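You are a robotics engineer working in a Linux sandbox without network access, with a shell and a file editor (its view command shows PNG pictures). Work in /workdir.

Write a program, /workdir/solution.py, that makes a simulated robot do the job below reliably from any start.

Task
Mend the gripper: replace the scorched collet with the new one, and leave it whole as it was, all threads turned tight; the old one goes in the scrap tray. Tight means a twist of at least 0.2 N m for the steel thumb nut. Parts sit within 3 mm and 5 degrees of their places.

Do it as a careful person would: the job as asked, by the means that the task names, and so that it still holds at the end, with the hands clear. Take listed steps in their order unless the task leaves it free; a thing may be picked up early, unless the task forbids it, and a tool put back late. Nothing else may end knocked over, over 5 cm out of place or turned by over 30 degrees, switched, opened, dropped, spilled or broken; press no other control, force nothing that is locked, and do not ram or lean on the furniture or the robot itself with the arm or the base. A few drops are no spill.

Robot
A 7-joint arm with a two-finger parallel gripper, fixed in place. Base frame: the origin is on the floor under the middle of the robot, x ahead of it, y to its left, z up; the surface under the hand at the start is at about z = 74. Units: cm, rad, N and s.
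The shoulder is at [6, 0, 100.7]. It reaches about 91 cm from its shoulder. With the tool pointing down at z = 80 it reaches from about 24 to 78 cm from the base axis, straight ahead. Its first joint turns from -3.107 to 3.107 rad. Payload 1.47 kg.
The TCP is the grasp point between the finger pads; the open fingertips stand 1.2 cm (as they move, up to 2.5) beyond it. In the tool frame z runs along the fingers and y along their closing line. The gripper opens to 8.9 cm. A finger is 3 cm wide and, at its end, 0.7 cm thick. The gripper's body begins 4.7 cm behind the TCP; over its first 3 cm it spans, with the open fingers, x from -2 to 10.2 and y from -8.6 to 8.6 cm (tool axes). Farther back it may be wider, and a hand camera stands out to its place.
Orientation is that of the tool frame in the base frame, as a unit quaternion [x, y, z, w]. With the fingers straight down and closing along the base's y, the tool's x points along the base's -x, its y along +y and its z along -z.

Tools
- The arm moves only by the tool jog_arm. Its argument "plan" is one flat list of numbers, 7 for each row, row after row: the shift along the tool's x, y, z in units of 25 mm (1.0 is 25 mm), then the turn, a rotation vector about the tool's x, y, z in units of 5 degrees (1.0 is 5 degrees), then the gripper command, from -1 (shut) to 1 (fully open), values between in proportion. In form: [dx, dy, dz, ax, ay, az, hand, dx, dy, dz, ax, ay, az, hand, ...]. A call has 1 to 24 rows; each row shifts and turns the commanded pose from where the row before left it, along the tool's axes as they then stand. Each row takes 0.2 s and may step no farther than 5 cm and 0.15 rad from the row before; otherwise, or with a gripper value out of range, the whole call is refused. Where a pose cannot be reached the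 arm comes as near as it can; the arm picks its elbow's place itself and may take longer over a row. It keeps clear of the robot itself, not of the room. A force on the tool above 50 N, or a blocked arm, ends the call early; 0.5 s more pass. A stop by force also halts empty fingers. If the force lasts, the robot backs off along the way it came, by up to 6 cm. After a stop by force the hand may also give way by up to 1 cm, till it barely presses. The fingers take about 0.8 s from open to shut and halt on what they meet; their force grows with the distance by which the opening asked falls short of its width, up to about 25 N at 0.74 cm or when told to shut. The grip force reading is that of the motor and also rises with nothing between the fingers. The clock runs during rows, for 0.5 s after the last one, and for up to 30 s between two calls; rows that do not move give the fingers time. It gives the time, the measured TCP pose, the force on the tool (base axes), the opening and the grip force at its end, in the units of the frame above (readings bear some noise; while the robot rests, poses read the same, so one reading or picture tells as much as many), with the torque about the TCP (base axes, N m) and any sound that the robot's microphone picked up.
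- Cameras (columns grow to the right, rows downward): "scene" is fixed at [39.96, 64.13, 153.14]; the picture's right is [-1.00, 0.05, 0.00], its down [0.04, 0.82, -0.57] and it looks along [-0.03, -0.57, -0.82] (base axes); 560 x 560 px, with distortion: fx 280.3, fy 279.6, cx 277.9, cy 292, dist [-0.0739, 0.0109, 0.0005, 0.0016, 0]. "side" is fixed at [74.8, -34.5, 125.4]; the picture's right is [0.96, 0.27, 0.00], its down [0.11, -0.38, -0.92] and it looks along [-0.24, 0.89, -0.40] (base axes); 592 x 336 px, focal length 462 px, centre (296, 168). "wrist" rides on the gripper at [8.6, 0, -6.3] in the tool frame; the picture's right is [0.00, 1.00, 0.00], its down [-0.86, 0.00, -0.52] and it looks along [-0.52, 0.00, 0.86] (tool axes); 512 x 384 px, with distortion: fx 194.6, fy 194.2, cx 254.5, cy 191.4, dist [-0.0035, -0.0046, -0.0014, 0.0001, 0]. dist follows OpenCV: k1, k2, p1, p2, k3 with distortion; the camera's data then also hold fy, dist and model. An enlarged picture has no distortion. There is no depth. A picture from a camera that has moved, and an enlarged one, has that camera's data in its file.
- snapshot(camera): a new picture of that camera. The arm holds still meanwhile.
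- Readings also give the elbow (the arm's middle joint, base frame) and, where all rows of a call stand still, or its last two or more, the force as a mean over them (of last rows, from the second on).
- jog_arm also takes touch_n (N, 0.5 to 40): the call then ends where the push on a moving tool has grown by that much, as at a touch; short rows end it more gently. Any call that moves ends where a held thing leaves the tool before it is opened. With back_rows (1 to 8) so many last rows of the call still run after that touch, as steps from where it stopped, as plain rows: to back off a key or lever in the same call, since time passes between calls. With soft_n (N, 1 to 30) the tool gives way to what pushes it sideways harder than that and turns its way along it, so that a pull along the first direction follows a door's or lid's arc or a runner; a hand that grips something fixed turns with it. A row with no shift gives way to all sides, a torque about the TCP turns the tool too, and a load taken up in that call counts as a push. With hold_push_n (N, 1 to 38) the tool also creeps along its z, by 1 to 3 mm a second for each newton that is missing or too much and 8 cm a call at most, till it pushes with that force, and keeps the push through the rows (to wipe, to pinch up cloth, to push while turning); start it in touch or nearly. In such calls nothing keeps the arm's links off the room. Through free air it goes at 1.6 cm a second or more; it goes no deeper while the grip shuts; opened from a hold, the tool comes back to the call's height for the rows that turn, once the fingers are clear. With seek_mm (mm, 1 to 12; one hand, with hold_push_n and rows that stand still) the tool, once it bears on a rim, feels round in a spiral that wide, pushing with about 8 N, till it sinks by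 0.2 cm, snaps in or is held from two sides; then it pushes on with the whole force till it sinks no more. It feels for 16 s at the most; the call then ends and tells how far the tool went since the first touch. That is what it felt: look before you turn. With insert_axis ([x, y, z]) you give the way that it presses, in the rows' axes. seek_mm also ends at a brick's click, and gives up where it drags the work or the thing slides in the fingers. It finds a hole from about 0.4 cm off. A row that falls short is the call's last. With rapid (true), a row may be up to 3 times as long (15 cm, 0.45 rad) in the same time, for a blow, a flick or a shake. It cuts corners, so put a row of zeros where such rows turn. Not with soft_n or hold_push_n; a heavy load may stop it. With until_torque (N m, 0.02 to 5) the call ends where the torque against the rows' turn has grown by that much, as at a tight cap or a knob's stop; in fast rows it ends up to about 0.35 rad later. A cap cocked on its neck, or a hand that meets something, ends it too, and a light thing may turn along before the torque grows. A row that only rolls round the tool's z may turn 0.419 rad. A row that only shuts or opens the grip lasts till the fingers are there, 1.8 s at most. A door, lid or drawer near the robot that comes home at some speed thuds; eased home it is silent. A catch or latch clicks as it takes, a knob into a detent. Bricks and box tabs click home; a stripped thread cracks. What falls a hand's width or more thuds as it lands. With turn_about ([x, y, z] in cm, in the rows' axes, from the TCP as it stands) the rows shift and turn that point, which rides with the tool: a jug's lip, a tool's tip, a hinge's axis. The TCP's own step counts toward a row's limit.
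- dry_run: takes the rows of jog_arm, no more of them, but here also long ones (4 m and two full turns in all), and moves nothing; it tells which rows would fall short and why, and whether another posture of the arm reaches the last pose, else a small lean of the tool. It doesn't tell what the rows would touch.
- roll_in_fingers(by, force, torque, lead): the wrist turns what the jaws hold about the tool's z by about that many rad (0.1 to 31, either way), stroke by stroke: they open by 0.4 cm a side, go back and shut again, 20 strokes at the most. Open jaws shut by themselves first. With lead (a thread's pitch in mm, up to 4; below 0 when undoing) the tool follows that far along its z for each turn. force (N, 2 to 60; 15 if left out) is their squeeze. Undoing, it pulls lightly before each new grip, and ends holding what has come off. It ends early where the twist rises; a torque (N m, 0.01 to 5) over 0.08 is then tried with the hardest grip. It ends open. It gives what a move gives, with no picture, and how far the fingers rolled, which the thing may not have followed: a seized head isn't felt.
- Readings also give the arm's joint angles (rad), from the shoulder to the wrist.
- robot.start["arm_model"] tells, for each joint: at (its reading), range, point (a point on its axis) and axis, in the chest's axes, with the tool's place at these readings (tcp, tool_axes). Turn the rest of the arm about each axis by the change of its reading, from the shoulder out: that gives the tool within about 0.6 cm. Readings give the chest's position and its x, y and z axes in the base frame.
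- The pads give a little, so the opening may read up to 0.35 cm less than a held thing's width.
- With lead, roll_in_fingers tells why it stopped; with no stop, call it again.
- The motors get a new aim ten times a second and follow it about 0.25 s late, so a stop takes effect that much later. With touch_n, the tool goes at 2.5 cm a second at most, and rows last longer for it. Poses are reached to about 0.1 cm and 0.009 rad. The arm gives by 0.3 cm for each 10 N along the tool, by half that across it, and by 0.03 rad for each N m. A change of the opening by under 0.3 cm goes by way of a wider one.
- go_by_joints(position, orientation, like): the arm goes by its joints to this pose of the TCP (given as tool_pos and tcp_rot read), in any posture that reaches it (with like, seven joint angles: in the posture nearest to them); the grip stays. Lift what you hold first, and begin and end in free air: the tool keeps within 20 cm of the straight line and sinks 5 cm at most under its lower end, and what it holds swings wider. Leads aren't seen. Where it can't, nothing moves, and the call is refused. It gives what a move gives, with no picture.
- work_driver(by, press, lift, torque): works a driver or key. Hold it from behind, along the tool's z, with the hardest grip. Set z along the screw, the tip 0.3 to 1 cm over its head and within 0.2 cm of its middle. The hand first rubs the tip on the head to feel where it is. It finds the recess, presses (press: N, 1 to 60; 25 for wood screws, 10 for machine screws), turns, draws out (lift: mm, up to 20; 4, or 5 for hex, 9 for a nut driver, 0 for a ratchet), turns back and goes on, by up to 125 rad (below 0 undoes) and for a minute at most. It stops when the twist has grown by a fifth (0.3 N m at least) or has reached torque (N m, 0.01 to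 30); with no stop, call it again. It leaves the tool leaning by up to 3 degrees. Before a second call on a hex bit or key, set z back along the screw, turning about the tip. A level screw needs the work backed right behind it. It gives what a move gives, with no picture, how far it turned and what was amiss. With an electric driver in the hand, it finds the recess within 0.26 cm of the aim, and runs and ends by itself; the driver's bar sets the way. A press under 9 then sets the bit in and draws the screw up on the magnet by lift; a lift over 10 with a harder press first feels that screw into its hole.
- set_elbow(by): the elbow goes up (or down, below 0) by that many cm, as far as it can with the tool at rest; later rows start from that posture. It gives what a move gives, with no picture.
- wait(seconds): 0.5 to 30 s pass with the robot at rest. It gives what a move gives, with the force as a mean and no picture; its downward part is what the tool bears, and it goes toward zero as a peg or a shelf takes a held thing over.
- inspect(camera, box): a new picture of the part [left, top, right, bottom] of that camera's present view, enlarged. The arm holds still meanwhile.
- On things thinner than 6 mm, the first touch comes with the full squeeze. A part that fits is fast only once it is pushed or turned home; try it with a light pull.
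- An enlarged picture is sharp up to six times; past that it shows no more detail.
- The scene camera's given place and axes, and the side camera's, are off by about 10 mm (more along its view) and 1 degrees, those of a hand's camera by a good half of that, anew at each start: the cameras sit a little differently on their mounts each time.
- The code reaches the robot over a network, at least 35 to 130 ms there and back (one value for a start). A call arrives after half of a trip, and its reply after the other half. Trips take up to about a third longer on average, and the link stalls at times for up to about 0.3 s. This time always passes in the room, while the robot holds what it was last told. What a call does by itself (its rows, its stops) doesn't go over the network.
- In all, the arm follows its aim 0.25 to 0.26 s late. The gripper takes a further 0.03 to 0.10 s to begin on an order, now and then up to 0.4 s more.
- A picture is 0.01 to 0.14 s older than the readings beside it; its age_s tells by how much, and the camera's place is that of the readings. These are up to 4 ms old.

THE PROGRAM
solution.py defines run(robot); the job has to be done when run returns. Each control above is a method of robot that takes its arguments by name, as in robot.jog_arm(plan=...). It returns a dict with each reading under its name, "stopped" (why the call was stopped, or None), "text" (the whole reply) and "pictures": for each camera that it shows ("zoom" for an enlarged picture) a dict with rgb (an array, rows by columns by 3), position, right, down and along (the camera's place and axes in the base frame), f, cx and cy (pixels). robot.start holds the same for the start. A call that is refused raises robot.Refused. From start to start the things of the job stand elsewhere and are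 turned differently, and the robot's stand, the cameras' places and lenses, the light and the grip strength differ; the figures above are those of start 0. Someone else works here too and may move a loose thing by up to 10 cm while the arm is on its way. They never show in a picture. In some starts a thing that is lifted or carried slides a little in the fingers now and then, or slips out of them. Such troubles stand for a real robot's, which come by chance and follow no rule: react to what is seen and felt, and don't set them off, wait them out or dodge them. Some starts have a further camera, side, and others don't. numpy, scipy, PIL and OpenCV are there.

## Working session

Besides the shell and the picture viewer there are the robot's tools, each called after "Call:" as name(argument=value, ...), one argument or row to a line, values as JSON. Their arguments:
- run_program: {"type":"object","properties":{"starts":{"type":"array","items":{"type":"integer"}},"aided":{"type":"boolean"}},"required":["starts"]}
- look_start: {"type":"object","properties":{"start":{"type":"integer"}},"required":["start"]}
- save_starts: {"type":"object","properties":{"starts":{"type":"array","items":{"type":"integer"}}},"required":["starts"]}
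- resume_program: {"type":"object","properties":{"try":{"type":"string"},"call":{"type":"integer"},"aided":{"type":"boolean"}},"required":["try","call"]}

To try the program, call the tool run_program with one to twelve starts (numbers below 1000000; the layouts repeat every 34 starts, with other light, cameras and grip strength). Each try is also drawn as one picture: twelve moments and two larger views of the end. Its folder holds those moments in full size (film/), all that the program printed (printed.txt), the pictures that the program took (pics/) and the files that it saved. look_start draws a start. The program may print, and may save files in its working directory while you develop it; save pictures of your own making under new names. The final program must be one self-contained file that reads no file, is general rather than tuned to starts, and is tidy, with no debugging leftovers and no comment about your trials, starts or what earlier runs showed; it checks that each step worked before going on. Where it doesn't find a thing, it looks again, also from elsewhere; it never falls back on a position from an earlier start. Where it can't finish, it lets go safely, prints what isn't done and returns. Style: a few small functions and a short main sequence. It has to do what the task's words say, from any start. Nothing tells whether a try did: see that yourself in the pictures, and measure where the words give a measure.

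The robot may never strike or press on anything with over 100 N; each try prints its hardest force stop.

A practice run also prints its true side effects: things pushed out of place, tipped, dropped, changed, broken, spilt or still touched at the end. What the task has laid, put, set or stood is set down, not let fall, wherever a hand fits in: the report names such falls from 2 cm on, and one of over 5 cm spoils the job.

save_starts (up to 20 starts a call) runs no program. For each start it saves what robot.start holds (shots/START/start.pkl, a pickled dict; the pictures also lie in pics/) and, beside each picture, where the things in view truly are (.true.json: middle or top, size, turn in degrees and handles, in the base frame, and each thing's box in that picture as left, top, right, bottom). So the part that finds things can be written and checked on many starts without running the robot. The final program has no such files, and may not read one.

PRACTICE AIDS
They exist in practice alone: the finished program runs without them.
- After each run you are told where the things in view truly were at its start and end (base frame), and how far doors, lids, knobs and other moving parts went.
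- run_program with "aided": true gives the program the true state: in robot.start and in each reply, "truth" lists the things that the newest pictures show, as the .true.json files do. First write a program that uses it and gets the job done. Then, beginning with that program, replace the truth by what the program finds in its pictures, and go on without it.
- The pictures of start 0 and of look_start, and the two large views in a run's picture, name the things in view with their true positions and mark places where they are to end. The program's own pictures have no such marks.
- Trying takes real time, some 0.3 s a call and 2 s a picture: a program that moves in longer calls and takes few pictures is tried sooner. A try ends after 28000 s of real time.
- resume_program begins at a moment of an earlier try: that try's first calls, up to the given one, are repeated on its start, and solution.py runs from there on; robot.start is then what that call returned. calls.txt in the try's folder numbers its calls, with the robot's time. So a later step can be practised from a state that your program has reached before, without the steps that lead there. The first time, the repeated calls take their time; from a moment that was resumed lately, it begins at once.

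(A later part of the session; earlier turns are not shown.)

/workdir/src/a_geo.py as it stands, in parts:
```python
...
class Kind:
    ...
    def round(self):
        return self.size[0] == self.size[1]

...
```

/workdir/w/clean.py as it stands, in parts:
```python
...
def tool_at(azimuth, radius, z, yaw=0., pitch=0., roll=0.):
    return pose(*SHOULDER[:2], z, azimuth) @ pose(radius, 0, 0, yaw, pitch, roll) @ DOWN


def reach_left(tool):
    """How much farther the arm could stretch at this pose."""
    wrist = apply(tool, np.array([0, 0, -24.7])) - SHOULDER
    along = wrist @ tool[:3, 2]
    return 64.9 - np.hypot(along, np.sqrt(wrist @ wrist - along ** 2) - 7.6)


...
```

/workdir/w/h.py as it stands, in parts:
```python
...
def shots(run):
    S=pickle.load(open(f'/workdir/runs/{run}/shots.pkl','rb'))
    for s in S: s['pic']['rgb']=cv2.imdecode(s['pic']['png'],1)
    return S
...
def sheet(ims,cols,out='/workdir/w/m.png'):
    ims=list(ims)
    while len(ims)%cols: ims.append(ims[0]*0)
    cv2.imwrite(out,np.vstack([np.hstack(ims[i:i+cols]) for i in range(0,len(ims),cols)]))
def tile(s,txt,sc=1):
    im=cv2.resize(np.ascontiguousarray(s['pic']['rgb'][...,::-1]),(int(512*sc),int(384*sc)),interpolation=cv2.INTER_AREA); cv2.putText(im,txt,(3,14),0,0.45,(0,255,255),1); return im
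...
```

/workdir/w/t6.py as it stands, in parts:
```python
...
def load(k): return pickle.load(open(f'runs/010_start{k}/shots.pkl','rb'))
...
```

```bash
cd /workdir; grep -v '^     \.' runs/021_start16/log.txt | head -40; cat runs/021_start16/printed.txt; cat w/sh.py
```

```text
SURVEY 0.0
   shot 0 [0, 0, 512, 384]
   shot 1 [94, 37, 420, 281]
   shot 2 [73, 0, 399, 245]
   shot 3 [135, 111, 411, 317]
   shot 4 [94, 37, 418, 280]
   shot 5 [67, 0, 394, 245]
   shot 6 [138, 108, 415, 316]
   shot 7 [94, 37, 418, 280]
     fit   <lambda>    -> [-0.283, 0.577, -0.035, 0.006, -0.016, 0.017, -0.341, -0.528, -0.108, -0.027] 0.66 (0.2s)
   shot 8 [153, 149, 374, 315]
   shot 9 [155, 154, 375, 320]
   shot 10 [152, 149, 377, 318]
   shot 11 [155, 155, 379, 323]
     fit   <lambda>   None -> [-0.267, 0.112, -0.324, 0.002, 0.012, 0.001, 0.018, -0.008, 0.137, 0.003] 0.54 (0.3s)
 calibrate [ 61.04 -16.7   83.8 ][-88.3  -0.    0. ] -> [ 60.5  -16.39  83.83][-89.7  -0.    0. ] truth [([60.5, -20.0, 83.4], -90.0, 0)] (4.3s)
   shot 12 [0, 0, 512, 384]
   shot 13 [0, 0, 512, 384]
   shot 14 [0, 0, 512, 384]
   shot 15 [157, 77, 366, 234]
   tint new collet [ 60.47 -10.99  83.83][-89.7  -0.    0. ] -> 0.00 (0.0s)
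   tint new collet [ 60.49 -14.59  83.83][-89.7  -0.    0. ] -> 1.00 (0.0s)
   tint new collet [ 60.51 -18.19  83.83][-89.7  -0.    0. ] -> 0.00 (0.0s)
   tint new collet [ 60.52 -21.79  83.83][-89.7  -0.    0. ] -> 1.00 (0.0s)
SURVEY RAISED Trouble('2 collets look scorched')
WITHDRAW 94.4
Stopped: 2 collets look scorched. Not done: survey, take apart, change collet, put together, tighten nuts, check.
exec(open('/workdir/w/h.py').read())
S=shots(sys.argv[1]); idx=eval(sys.argv[4]) if len(sys.argv)>4 else range(len(S))
sheet([tile(S[i],f"{i} {S[i]['tag']}",float(sys.argv[3])) for i in idx],int(sys.argv[2]))
```

```bash
cd /workdir; cat > w/t1.py <<'E'
exec(open('/workdir/w/h.py').read())
ims=[]
for run in ('021_start12','021_start16'):
    S=shots(run)
    for i in (0,1,13 if run.endswith('12') else 3):
        ims.append(tile(S[i],f'{run} {i}',1))
sheet(ims,3)
E
python3 w/t1.py; grep ' calibrate' runs/021_start12/log.txt
```

```text
 calibrate [ 58.87 -15.    83.8 ][-91.2  -0.    0. ] -> [ 60.55 -15.12  80.02][-88.1  -0.    0. ] truth [([60.5, -15.0, 83.4], -90.0, 0)] (2.7s)
```

View /workdir/w/m.png

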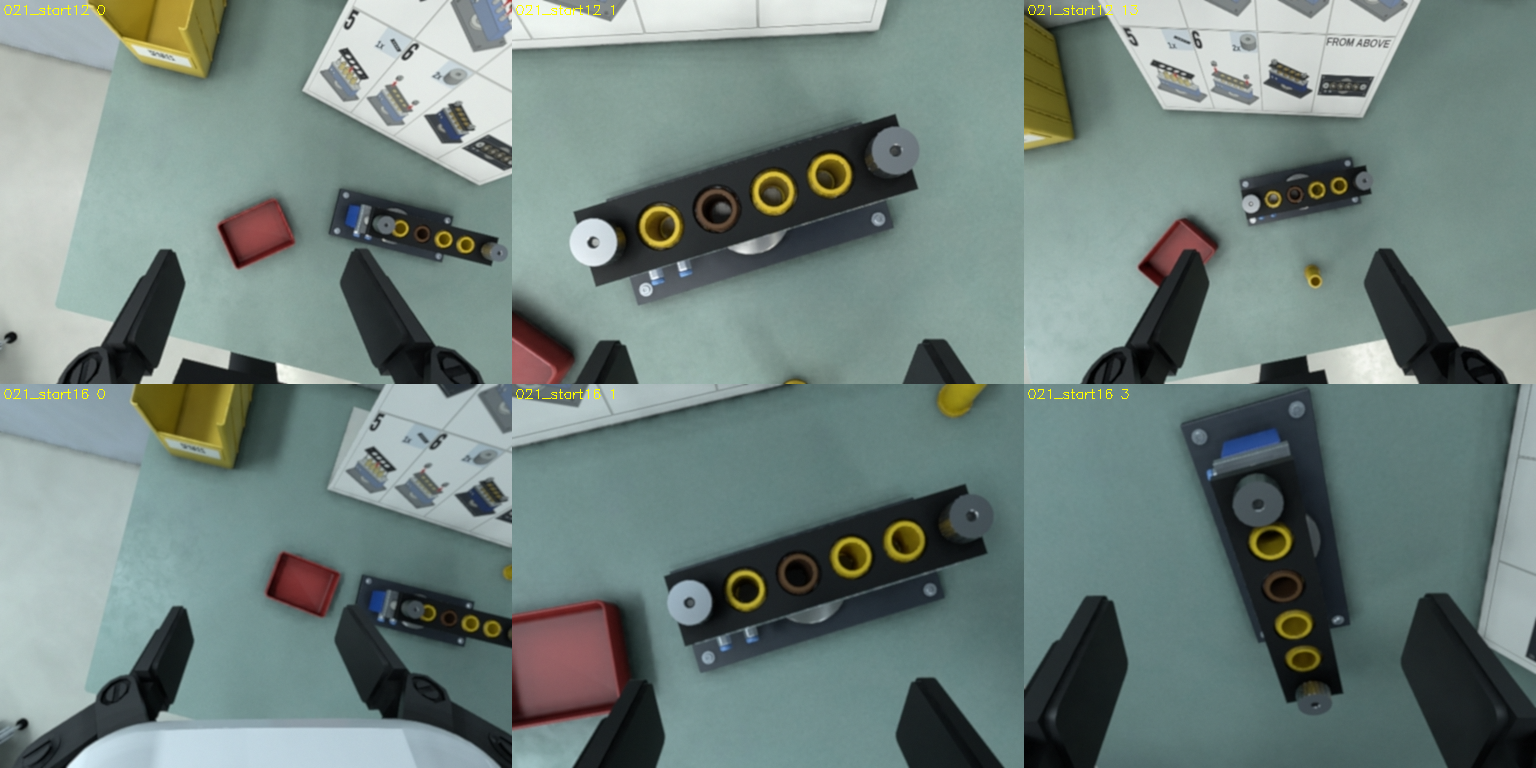

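```bash
cd /workdir; n=$(grep -n '^CHANGE_COLLET' runs/021_start15/log.txt | cut -d: -f1); sed -n "$((n-12)),$((n+95))p" runs/021_start15/log.txt | cut -c1-260; head -8 runs/021_start16/log.txt | cut -c1-250
```

```text
     . 0.0 [ 39.02  -3.63 109.6 ][180.   0.  -0.] aim [0. 0. 0.] F [-0.2, -0.3, -0.3] Tz 0.02 w 8.89 0.0 q3 -0.775 q7 -2.632 ez 122.15 
SURVEY 0.0
     . 2.2 [ 39.01  -3.61 109.65][-132.4    0.    -0. ] aim [ 0.01 -0.02 -0.05] F [-0.4, -0.2, -0.5] Tz -0.01 w 8.89 0.0 q3 -0.737 q7 -3.056 ez 111.74 
     . 6.4 [ 56.41  12.83 104.03][ 14.4 -31.   -0.3] aim [0. 0. 0.] F [1.0, 0.1, 0.0] Tz -0.01 w 8.89 0.2 q3 -0.031 q7 0.016 ez 130.4 
     . 7.8 [ 56.36  12.94 104.02][ 14.2 -30.8   0.5] aim [ 0.02 -0.07 -0.02] F [-1.2, 1.1, -0.1] Tz 0.02 w 8.89 0.1 q3 -0.037 q7 0.005 ez 130.4 
   shot 0 [0, 0, 512, 384]
     . 18.3 [ 54.1  -14.57  93.11][-16.7 -30.7   0.3] aim [-0.19  0.03  0.21] F [-0.8, 0.3, 0.9] Tz -0.02 w 8.89 0.1 q3 -0.283 q7 0.045 ez 130.53 
   shot 1 [94, 37, 420, 281]bash: 380
671: arithmetic syntax error in expression (error token is "671")
```

```bash
cd /workdir; python3 - <<'E'
import pickle,glob
s=pickle.load(open(sorted(glob.glob('shots/*/start.pkl'))[0],'rb'))
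import pprint; pprint.pprint(s['arm_model'])
E
ls runs/021_start15; head -30 runs/021_start15/calls.txt | cut -c1-200
```

```text
{'at': [1.24878, -0.18186, 0.00873, 1.83102, 0.00157, 1.49243, -1.88426],
 'axis': [[0.0, 0.0, 1.0],
          [-0.9486, 0.3165, 0.0],
          [-0.0573, -0.1716, 0.9835],
          [-0.9513, 0.3083, -0.0016],
          [0.3075, 0.9483, -0.0782],
          [-0.9513, 0.3084, 0.0],
          [0.0001, 0.0001, -1.0]],
 'point': [[6.0, 0.0, 0.0],
           [6.0, 0.0, 0.0],
           [4.32, -5.03, 28.82],
           [5.91, -0.12, 29.77],
           [16.62, 32.94, 34.81],
           [16.62, 32.94, 34.81],
           [18.96, 40.17, 25.11]],
 'range': [[-3.05433, 3.05433],
           [-2.02458, 2.05949],
           [-3.05433, 3.05433],
           [-0.05236, 3.15905],
           [-3.05433, 3.05433],
           [-1.65806, 3.10669],
           [-3.05433, 3.05433]],
 'slides': [False, False, False, False, False, False, False],
 'tcp': [18.96, 40.18, 10.13],
 'tool_axes': [[-1.0, 0.0001, -0.0001],
               [0.0001, 1.0, 0.0001],
               [0.0001, 0.0001, -1.0]]}
calls.txt
film
film.png
log.txt
pics
printed.txt
shots.pkl
solution.py
1 1.3 s jog_arm
2 4.0 s go_by_joints
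3 5.4 s jog_arm
4 5.5 s inspect
5 15.9 s jog_arm
6 15.9 s inspect
7 20.4 s jog_arm
8 20.5 s inspect
9 23.4 s jog_arm
10 23.5 s inspect
11 26.5 s jog_arm
12 26.6 s inspect
13 32.4 s jog_arm
14 35.8 s jog_arm
15 35.9 s inspect
16 38.8 s jog_arm
17 38.8 s inspect
18 41.9 s jog_arm
19 42.0 s inspect
20 45.4 s jog_arm
21 47.0 s jog_arm
22 47.1 s inspect
23 48.1 s jog_arm
24 53.5 s jog_arm
25 55.5 s jog_arm
26 57.0 s jog_arm
27 57.1 s inspect
28 58.1 s jog_arm
29 63.5 s jog_arm
30 65.9 s jog_arm
```

```bash
cd /workdir; sed -n "368,480p" runs/021_start15/log.txt | grep -v '^   cand\|^     fit' | sed "s/aim \[[^]]*\] //; s/Tz [-0-9.]* //; s/'out of reach, approached as far as the arm can'/OOR/" | cut -c1-230
```

```text
     . 515.3 [56.94 42.61 89.21][-45.    0.   -0.3] F [0.4, 1.6, -1.8] w 4.84 27.7 q3 0.087 q7 1.515 ez 118.38 
     . 517.1 [49.92 35.52 89.21][-45.    0.   -0.3] F [0.3, -0.5, -1.1] w 4.84 27.7 q3 0.094 q7 1.496 ez 125.53 
     . 518.3 [49.73 35.34 82.12][-45.   -0.   -0.1] F [0.5, 0.6, -1.2] w 4.84 27.6 q3 0.086 q7 1.504 ez 124.41 
     . 522.3 [67.78  4.17 82.21][-45.    0.   -0.3] F [0.3, -1.0, -1.4] w 4.84 27.2 q3 -0.03 q7 0.843 ez 120.93 
     . 525.3 [67.84  4.02 77.08][-45.2   0.   -0.3] F [0.6, 0.3, -1.0] w 4.84 27.4 q3 -0.03 q7 0.84 ez 118.69 
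   feel 77.1899278456352 0.5 -> True z 77.08 (0.0s)
     . 528.2 [68.05  4.17 76.41][-45.   -0.1  -0.1] F [-1.3, -0.1, 3.0] w 4.84 27.9 q3 -0.03 q7 0.841 ez 118.43 {'stopped': "stopped in row 11: touch; the commanded pose now lies on the row's line, as far along as the tool got", '
     . 529.6 [67.99  4.12 76.41][-45.1  -0.1  -0.1] F [0.9, -1.1, 0.4] w 4.84 27.8 q3 -0.031 q7 0.841 ez 118.53 {'stopped': "stopped in row 4: touch; the commanded pose now lies on the row's line, as far along as the tool got", 's
   feel 74.8899278456352 0.12 -> False z 76.41 (0.0s)
 RELEASE 529.6 [67.97  4.14 74.84][-45.1   0.    0. ]
     . 530.8 [67.88  4.14 76.4 ][-45.2  -0.1  -0.1] F [-0.1, -0.6, -0.2] w 6.22 0.0 q3 -0.031 q7 0.841 ez 118.43 
     . 532.8 [67.88  4.05 89.95][-45.2   0.1  -0.1] F [-0.2, -0.2, 0.1] w 6.22 0.1 q3 -0.04 q7 0.841 ez 122.45 
CHANGE_COLLET 532.8
CARRY 532.8 scorched collet scrap
     . 533.7 [67.9   4.05 89.95][-45.2   0.1  -0.1] F [-0.2, 0.9, 0.2] w 6.22 0.1 q3 -0.04 q7 0.841 ez 122.45 {OOR: 'row 1'}
 TAKE 533.7 scorched collet
  roomiest  scorched collet -> [55.65 44.05 83.63][134.9   0.    0. ] polar [ 0.73 66.38 83.63  1.63  0.    0.  ] reach 5.6 (0.0s)
     . 535.1 [67.9   4.05 89.95][-45.2   0.1  -0.1] F [0.5, -0.8, 0.3] w 4.01 0.0 q3 -0.04 q7 0.841 ez 122.45 
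     . 540.5 [58.41 39.81 89.93][115.1   0.1   0.2] F [0.5, 0.2, 0.7] w 4.01 0.1 q3 0.506 q7 -1.176 ez 118.01 
     . 541.9 [55.48 44.08 89.92][135.1  -0.1  -0.1] F [0.3, 0.1, 0.5] w 4.01 0.0 q3 0.569 q7 -1.429 ez 117.73 
     . 542.9 [55.43 44.1  88.22][135.1  -0.1  -0.1] F [0.2, 0.0, -0.6] w 4.01 0.0 q3 0.562 q7 -1.422 ez 117.43 
     . 543.9 [55.61 44.09 88.26][135.   -0.1  -0.1] F [0.0, -0.7, 0.4] w 4.01 0.0 q3 0.562 q7 -1.424 ez 116.96 
   settle [55.65 44.05 88.23][134.9   0.    0. ] 0.08 -> off [-0.04  0.04  0.03] (0.0s)
     . 547.9 [55.64 43.96 83.59][135.   -0.1  -0.1] F [-0.2, 0.3, 0.4] w 4.01 0.1 q3 0.543 q7 -1.41 ez 116.19 
   feel 83.62809922618696 0.3 -> True z 83.59 (0.0s)
     . 549.2 [55.64 43.97 83.6 ][135.   -0.1  -0.1] F [-0.6, 0.6, -0.2] w 2.59 27.9 q3 0.543 q7 -1.41 ez 116.19 
     . 553.0 [55.6  44.   89.43][135.   -0.1  -0.1] F [-0.4, -0.3, 0.7] w 2.59 27.6 q3 0.56 q7 -1.431 ez 117.52 
   feel 89.40341914297477 0.4 -> True z 89.43 (0.0s)
 SCRAP 553.0
  HAUL 553.0 [43.93 60.85 78.42][58.1  0.   0. ]
     . 553.8 [55.61 43.99 89.41][135.   -0.1  -0.1] F [0.4, -0.1, -0.1] w 2.59 28.0 q3 0.56 q7 -1.431 ez 117.52 
     . 555.6 [48.63 36.83 89.31][135.   -0.1  -0.1] F [0.0, -0.4, -0.4] w 2.59 27.2 q3 0.679 q7 -1.426 ez 124.94 
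     . 556.5 [48.74 36.9  90.69][135.   -0.1  -0.1] F [-0.7, -0.7, 0.0] w 2.59 27.7 q3 0.686 q7 -1.435 ez 125.26 
     . 559.6 [44.17 59.61 90.58][61.4 -0.1 -0.3] F [-0.1, -0.4, 0.5] w 2.59 27.6 q3 0.323 q7 -0.019 ez 106.13 {OOR: 'row 12 (row 12: the arm is stretched; short by 1.2 cm and 0.052 rad)'}
   shot 18 [139, 80, 340, 230]
  recognise scrap tray [43.93 60.85 77.02][-51.4  -0.   -0. ] 0.5 0.4 -> [43.85 60.84 76.99][-51.2  -0.   -0. ] ERR [-0.05 -0.06 -0.01] yaw -51.0 tilt 0 (0.1s)
 SET_DOWN 559.6 [43.93 60.85 78.42][58.1  0.   0. ]
  HAUL 559.6 [43.93 60.85 78.42][58.1  0.   0. ]
     . 561.4 [44.16 59.65 82.11][61.4 -0.1 -0.2] F [-0.3, -0.7, -0.4] w 2.59 27.5 q3 0.192 q7 -0.065 ez 96.93 
     . 562.4 [44.18 59.67 82.16][61.4 -0.1 -0.2] F [0.0, 0.1, 0.6] w 2.59 27.6 q3 0.192 q7 -0.065 ez 97.05 
     . 564.6 [44.19 59.61 78.95][61.4 -0.1 -0.2] F [-0.6, 0.0, 0.5] w 2.59 27.8 q3 0.19 q7 -0.068 ez 94.84 
   feel 78.97789068136197 0.5 -> True z 78.95 (0.0s)
     . 568.0 [44.2  59.65 78.18][61.4 -0.1 -0.2] F [-1.2, -0.2, 1.5] w 2.59 28.1 q3 0.19 q7 -0.066 ez 94.38 {'stopped': "stopped in row 14: touch; the commanded pose now lies on the row's line, as far along as the tool got", 'stop
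     . 569.7 [44.19 59.66 78.18][61.4 -0.1 -0.2] F [-0.1, 1.5, 1.6] w 2.59 28.3 q3 0.188 q7 -0.066 ez 94.38 {'stopped': "stopped in row 6: touch; the commanded pose now lies on the row's line, as far along as the tool got", 'stopp
   feel 76.67789068136197 0.12 -> False z 78.18 (0.0s)
 RELEASE 569.7 [44.21 59.71 78.42][58.1  0.   0. ]
     . 570.9 [44.19 59.66 78.17][61.4 -0.1 -0.2] F [1.3, 0.6, 0.7] w 4.01 0.0 q3 0.188 q7 -0.066 ez 94.38 
     . 572.8 [44.11 59.46 90.08][61.4 -0.1 -0.2] F [0.3, 0.2, -0.4] w 4.01 0.1 q3 0.183 q7 -0.049 ez 104.09 
CARRY 572.8 new collet seat
     . 575.4 [44.1  59.43 90.07][61.3 -0.1 -0.1] F [-0.6, 0.2, 0.4] w 4.01 0.0 q3 2.337 q7 0.017 ez 109.4 {OOR: 'row 1'}
 FIND 575.4 new collet
     . 576.3 [44.22 58.29 90.19][60.9 -1.   0.1] F [-0.3, -0.3, -0.2] w 4.01 0.0 q3 2.302 q7 -0.063 ez 111.98 {OOR: 'row 1 (row 1: joint 4 at its end (1 is at the shoulder); short by 2.2 cm and 0.035 rad)'}
   shot 19 [273, 258, 377, 337]
  recognise new collet [44.11 33.22 78.04][-45.1  -0.   -0. ] -> None truth [([44.1, 33.2, 76.0], 82.0, 0)] (0.0s)
  recognise new collet LYING [44.11 33.22 75.49][-45.1  -0.   -0. ] -> None truth [([44.1, 33.2, 76.0], 82.0, 0)] (0.7s)
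     . 578.0 [44.3  58.26 90.19][60.4 -0.9 -0. ] F [0.4, 0.0, 0.3] w 4.01 0.0 q3 2.302 q7 -0.054 ez 111.73 {OOR: 'row 1 (row 1: joint 4 at its end (1 is at the shoulder); short by 3.4 cm and 0.07 rad)'}
   shot 20 [182, 168, 469, 384]
  sightings new collet [44.11 33.22 78.04][-45.1  -0.   -0. ] 14  -> ['[54.44 39.72 79.04][-45.1  -0.   -0. ]', '[61.58 32.57 79.04][-45.1  -0.   -0. ]', '[55.71 34.62 75.49][-160.6    0.     0. ]', '[60.03 36.1  76.49][39.9  0.  
     . 605.1 [44.37 58.15 90.2 ][60.4 -0.9 -0. ] F [0.5, 0.7, -0.6] w 4.01 0.0 q3 2.3 q7 -0.059 ez 112.03 {OOR: 'row 1 (row 1: joint 4 at its end (1 is at the shoulder); short by 3.2 cm and 0.087 rad)'}
   shot 21 [322, 205, 454, 303]
  recognise new collet [54.44 39.72 79.04][-45.1  -0.   -0. ] -> None truth [([44.1, 33.2, 76.0], 82.0, 0)] (0.0s)
  recognise new collet LYING [54.44 39.72 76.49][-45.1  -0.   -0. ] -> None truth [([44.1, 33.2, 76.0], 82.0, 0)] (0.9s)
     . 606.9 [44.6  58.1  90.33][60.4 -0.9 -0. ] F [1.1, 0.8, -0.4] w 4.01 0.1 q3 2.299 q7 -0.058 ez 111.69 {OOR: 'row 1 (row 1: joint 4 at its end (1 is at the shoulder); short by 3.1 cm and 0.07 rad)'}
   shot 22 [388, 222, 511, 314]
  recognise new collet [61.58 32.57 79.04][-45.1  -0.   -0. ] -> None truth [([44.1, 33.2, 76.0], 82.0, 0)] (0.0s)
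  recognise new collet LYING [61.58 32.57 76.49][-45.1  -0.   -0. ] -> None truth [([44.1, 33.2, 76.0], 82.0, 0)] (0.6s)
     . 608.5 [44.62 57.96 90.3 ][59.9 -1.  -0.1] F [-0.1, 0.1, 0.2] w 4.01 0.0 q3 2.297 q7 -0.054 ez 111.88 {OOR: 'row 1 (row 1: joint 4 at its end (1 is at the shoulder); short by 3.2 cm and 0.07 rad)'}
   shot 23 [340, 222, 458, 310]
  recognise new collet [55.71 34.62 78.04][-160.6    0.     0. ] -> None truth [([44.1, 33.2, 76.0], 82.0, 0)] (0.0s)
  recognise new collet LYING [55.71 34.62 75.49][-160.6    0.     0. ] -> None truth [([44.1, 33.2, 76.0], 82.0, 0)] (0.7s)
     . 610.1 [44.91 57.86 90.28][59.9 -1.  -0.1] F [-1.0, 0.1, 0.0] w 4.01 0.0 q3 2.295 q7 -0.054 ez 111.93 {OOR: 'row 1 (row 1: joint 4 at its end (1 is at the shoulder); short by 3.1 cm and 0.07 rad)'}
   shot 24 [369, 206, 499, 304]
  recognise new collet [60.03 36.1  79.04][39.9  0.  -0. ] -> None truth [([44.1, 33.2, 76.0], 82.0, 0)] (0.0s)
```

```bash
cd /workdir; for r in runs/02[01]_*; do echo "$r short: $(grep 'out of reach' $r/log.txt | grep -vc "can': 'row 1'}") minez $(grep -o 'ez [0-9.]*' $r/log.txt | sort -k2 -n | head -1) q3>2: $(grep -o 'q3 [-0-9.]*' $r/log.txt | tr -d - | awk '$2>2' | wc -l)/$(grep -c '^     \.' $r/log.txt)"; grep 'out of reach' $r/log.txt | grep -v "can': 'row 1'}" | head -3 | sed "s/aim \[[^]]*\] //; s/Tz [-0-9.]* //; s/'out of reach, approached as far as the arm can'/OOR/" | cut -c1-230; done; ls shots | wc -l; ls shots/0/pics; head -c 1500 shots/0/pics/000_scene.true.json
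```

```text
runs/020_start1 short: 0 minez ez 115.1 q3>2: 6/605
runs/020_start2 short: 0 minez ez 107.53 q3>2: 88/659
runs/020_start8 short: 0 minez ez 110.51 q3>2: 26/473
runs/020_start9 short: 0 minez ez 108.64 q3>2: 0/591
runs/021_start10 short: 3 minez ez 103.92 q3>2: 0/716
     . 614.3 [47.53 57.32 90.85][62.3  0.  -0.3] F [-0.9, 0.4, 0.2] w 2.59 28.8 q3 0.25 q7 -0.094 ez 107.2 {OOR: 'row 12 (row 12: the arm is stretched; short by 2.3 cm and 0.105 rad)'}
     . 626.5 [46.92 59.26 84.21][55.1 -0.2  0.3] F [-0.6, 0.2, -0.4] w 3.98 0.1 q3 0.173 q7 0.035 ez 104.21 {OOR: 'row 4 (row 4: the arm is stretched; short by 1.9 cm and 0.0 rad)'}
     . 628.4 [46.86 59.18 85.27][55.1 -0.3  0.4] F [-0.4, 0.2, 0.1] w 3.98 0.0 q3 0.079 q7 0.019 ez 106.22 {OOR: 'row 1 (row 1: the arm is stretched; short by 2.0 cm and 0.0 rad)'}
runs/021_start11 short: 0 minez ez 104.59 q3>2: 288/784
runs/021_start12 short: 0 minez ez 114.26 q3>2: 13/69
runs/021_start13 short: 0 minez ez 109.18 q3>2: 59/606
runs/021_start14 short: 0 minez ez 107.36 q3>2: 0/628
runs/021_start15 short: 34 minez ez 94.38 q3>2: 36/282
     . 559.6 [44.17 59.61 90.58][61.4 -0.1 -0.3] F [-0.1, -0.4, 0.5] w 2.59 27.6 q3 0.323 q7 -0.019 ez 106.13 {OOR: 'row 12 (row 12: the arm is stretched; short by 1.2 cm and 0.052 rad)'}
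     . 576.3 [44.22 58.29 90.19][60.9 -1.   0.1] F [-0.3, -0.3, -0.2] w 4.01 0.0 q3 2.302 q7 -0.063 ez 111.98 {OOR: 'row 1 (row 1: joint 4 at its end (1 is at the shoulder); short by 2.2 cm and 0.035 rad)'}
     . 578.0 [44.3  58.26 90.19][60.4 -0.9 -0. ] F [0.4, 0.0, 0.3] w 4.01 0.0 q3 2.302 q7 -0.054 ez 111.73 {OOR: 'row 1 (row 1: joint 4 at its end (1 is at the shoulder); short by 3.4 cm and 0.07 rad)'}
runs/021_start16 short: 0 minez ez 111.74 q3>2: 0/34
runs/021_start17 short: 0 minez ez 111.59 q3>2: 5/644
runs/021_start18 short: 0 minez ez 108.43 q3>2: 0/631
runs/021_start19 short: 0 minez ez 111.99 q3>2: 141/576
runs/021_start3 short: 0 minez ez 110.89 q3>2: 61/766
runs/021_start8 short: 0 minez ez 110.42 q3>2: 24/616
40
000_scene.json
000_scene.png
000_scene.true.json
000_side.json
000_side.png
000_side.true.json
000_wrist.json
000_wrist.png
000_wrist.true.json
{"time_s": 0.0, "things": [{"name": "collet", "centre": [60.2, 32.5, 81.8], "size": [3.3, 3.3, 4.0], "yaw": -45.0, "tilt": 0, "foot_top_z": [79.8, 83.8], "box": [186, 347, 196, 357]}, {"name": "new collet", "centre": [75.6, 43.0, 76.0], "size": [3.3, 3.3, 4.0], "yaw": -157.0, "tilt": 0, "foot_top_z": [74.0, 78.0], "box": [128, 393, 144, 408]}, {"name": "collet", "centre": [65.3, 27.4, 81.8], "size": [3.3, 3.3, 4.0], "yaw": -45.0, "tilt": 0, "foot_top_z": [79.8, 83.8], "box": [170, 330, 180, 339]}, {"name": "collet", "centre": [67.8, 24.8, 81.8], "size": [3.3, 3.3, 4.0], "yaw": -45.0, "tilt": 0, "foot_top_z": [79.8, 83.8], "box": [162, 322, 173, 330]}, {"name": "silver keeper plate", "centre": [64.0, 28.6, 80.6], "size": [20.5, 4.8, 0.8], "yaw": -45.0, "tilt": 0, "foot_top_z": [80.2, 81.0], "box": [154, 323, 212, 375]}, {"name": "black stripper plate", "centre": [64.0, 28.6, 83.4], "size": [20.5, 4.8, 0.8],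 "yaw": -45.0, "tilt": 0, "foot_top_z": [83.0, 83.8], "box": [151, 311, 210, 371]}, {"name": "white spacer", "centre": [70.2, 22.4, 82.0], "size": [1.6, 1.6, 2.0], "yaw": -45.0, "tilt": 0, "foot_top_z": [81.0, 83.0]}, {"name": "steel thumb nut", "centre": [57.8, 34.9, 84.5], "size": [2.7, 2.7, 1.5], "yaw": -45.0, "tilt": 0, "foot_top_z": [83.8, 85.3], "box": [192, 352, 203, 364]}, {"name": "steel thumb nut", "centre": [70.2, 22.4, 84.5], "size": [2.7, 2.7, 1.5], "yaw": -45.0, "tilt": 0, "foot_top_z": [83.8, 85.3], "box": [153, 312, 164, 322]}, {"name": "scorched collet", "ce
```

```bash
cd /workdir; cat > w/t2.py <<'E'
exec(open('/workdir/w/h.py').read())
import json
for k in range(34):
    th={}
    for f in glob.glob(f'/workdir/shots/{k}/pics/*.true.json'):
        for t in json.load(open(f))['things']:
            if 'centre' in t: th[(t['name'],tuple(t['centre']))]=t
    r=lambda n:[round(float(norm(np.array(c[:2])-[6,0])),1) for (m,c) in th if m==n]
    az=lambda n:[round(float(np.arctan2(c[1],c[0]-6)),2) for (m,c) in th if m==n]
    nut=max(r('steel thumb nut') or [0])
    print(k,'tray',r('scrap tray'),az('scrap tray'),'new',r('new collet'),az('new collet'),'nuts',r('steel thumb nut'),az('black stripper plate'),'reach at 90: %.1f'%reach_left(tool_at(0,nut,90)))
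E
python3 w/t2.py
```

```text
0 tray [58.6] [0.91] new [81.8] [0.55] nuts [62.5, 68.0] [0.46] reach at 90: 2.9
1 tray [] [] new [65.9] [-0.17] nuts [54.9, 59.5] [-0.27] reach at 90: 11.1
2 tray [] [] new [79.1] [0.29] nuts [62.5, 68.0] [0.46] reach at 90: 2.9
3 tray [] [] new [68.2] [-0.78] nuts [56.9, 64.1] [-0.43] reach at 90: 6.7
4 tray [56.4] [0.95] new [59.5] [0.25] nuts [61.6, 66.0] [0.53] reach at 90: 4.8
5 tray [50.6] [0.34] new [71.2] [-0.3] nuts [54.5, 57.7] [-0.18] reach at 90: 12.9
6 tray [] [] new [74.5] [0.69] nuts [66.3, 67.8] [0.7] reach at 90: 3.1
7 tray [] [] new [64.0] [-0.62] nuts [55.6, 61.6] [-0.35] reach at 90: 9.1
8 tray [] [] new [72.7] [-0.55] nuts [58.5, 66.9] [-0.5] reach at 90: 4.0
9 tray [] [] new [74.1] [0.56] nuts [62.5, 68.0] [0.46] reach at 90: 2.9
10 tray [] [] new [78.4] [0.79] nuts [66.3, 69.1] [0.62] reach at 90: 1.8
11 tray [] [] new [82.8] [0.32] nuts [61.3, 64.3] [0.61] reach at 90: 6.5
12 tray [47.9] [0.25] new [39.8] [-0.36] nuts [54.9, 59.5] [-0.27] reach at 90: 11.1
13 tray [] [] new [75.2] [-0.53] nuts [54.9, 59.5] [-0.27] reach at 90: 11.1
14 tray [] [] new [79.4] [0.17] nuts [62.5, 68.0] [0.46] reach at 90: 2.9
15 tray [] [] new [50.5] [0.72] nuts [66.3, 67.8] [0.7] reach at 90: 3.1
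16 tray [54.4] [0.09] new [78.0] [-0.53] nuts [55.6, 61.6] [-0.35] reach at 90: 9.1
17 tray [] [] new [75.0] [-0.52] nuts [54.9, 59.5] [-0.27] reach at 90: 11.1
18 tray [70.0] [0.95] new [81.5] [0.29] nuts [61.6, 66.0] [0.53] reach at 90: 4.8
19 tray [] [] new [66.0] [0.94] nuts [61.4, 66.6] [1.27] reach at 90: 4.3
20 tray [50.1] [0.19] new [66.7] [-0.18] nuts [54.9, 59.5] [-0.27] reach at 90: 11.1
21 tray [] [] new [54.6] [0.97] nuts [62.4, 68.8] [1.19] reach at 90: 2.1
22 tray [65.8] [0.98] new [57.9] [0.54] nuts [66.6, 70.7] [0.55] reach at 90: 0.3
23 tray [54.4] [0.07] new [45.1] [-0.57] nuts [55.6, 61.6] [-0.35] reach at 90: 9.1
24 tray [] [] new [69.5] [0.81] nuts [61.3, 64.3] [0.61] reach at 90: 6.5
25 tray [] [] new [76.5] [0.37] nuts [66.3, 69.1] [0.62] reach at 90: 1.8
26 tray [] [] new [83.6] [0.46] nuts [66.3, 67.8] [0.7] reach at 90: 3.1
27 tray [63.7] [0.17] new [54.2] [-0.73] nuts [55.6, 61.6] [-0.35] reach at 90: 9.1
28 tray [] [] new [59.4] [0.57] nuts [66.6, 70.7] [0.55] reach at 90: 0.3
29 tray [] [] new [77.2] [0.52] nuts [66.3, 67.8] [0.7] reach at 90: 3.1
30 tray [] [] new [50.7] [0.95] nuts [66.3, 67.8] [0.7] reach at 90: 3.1
31 tray [] [] new [51.7] [0.83] nuts [61.3, 64.3] [0.61] reach at 90: 6.5
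32 tray [] [] new [76.0] [0.21] nuts [62.5, 68.0] [0.46] reach at 90: 2.9
33 tray [] [] new [73.9] [0.41] nuts [62.5, 68.0] [0.46] reach at 90: 2.9
```

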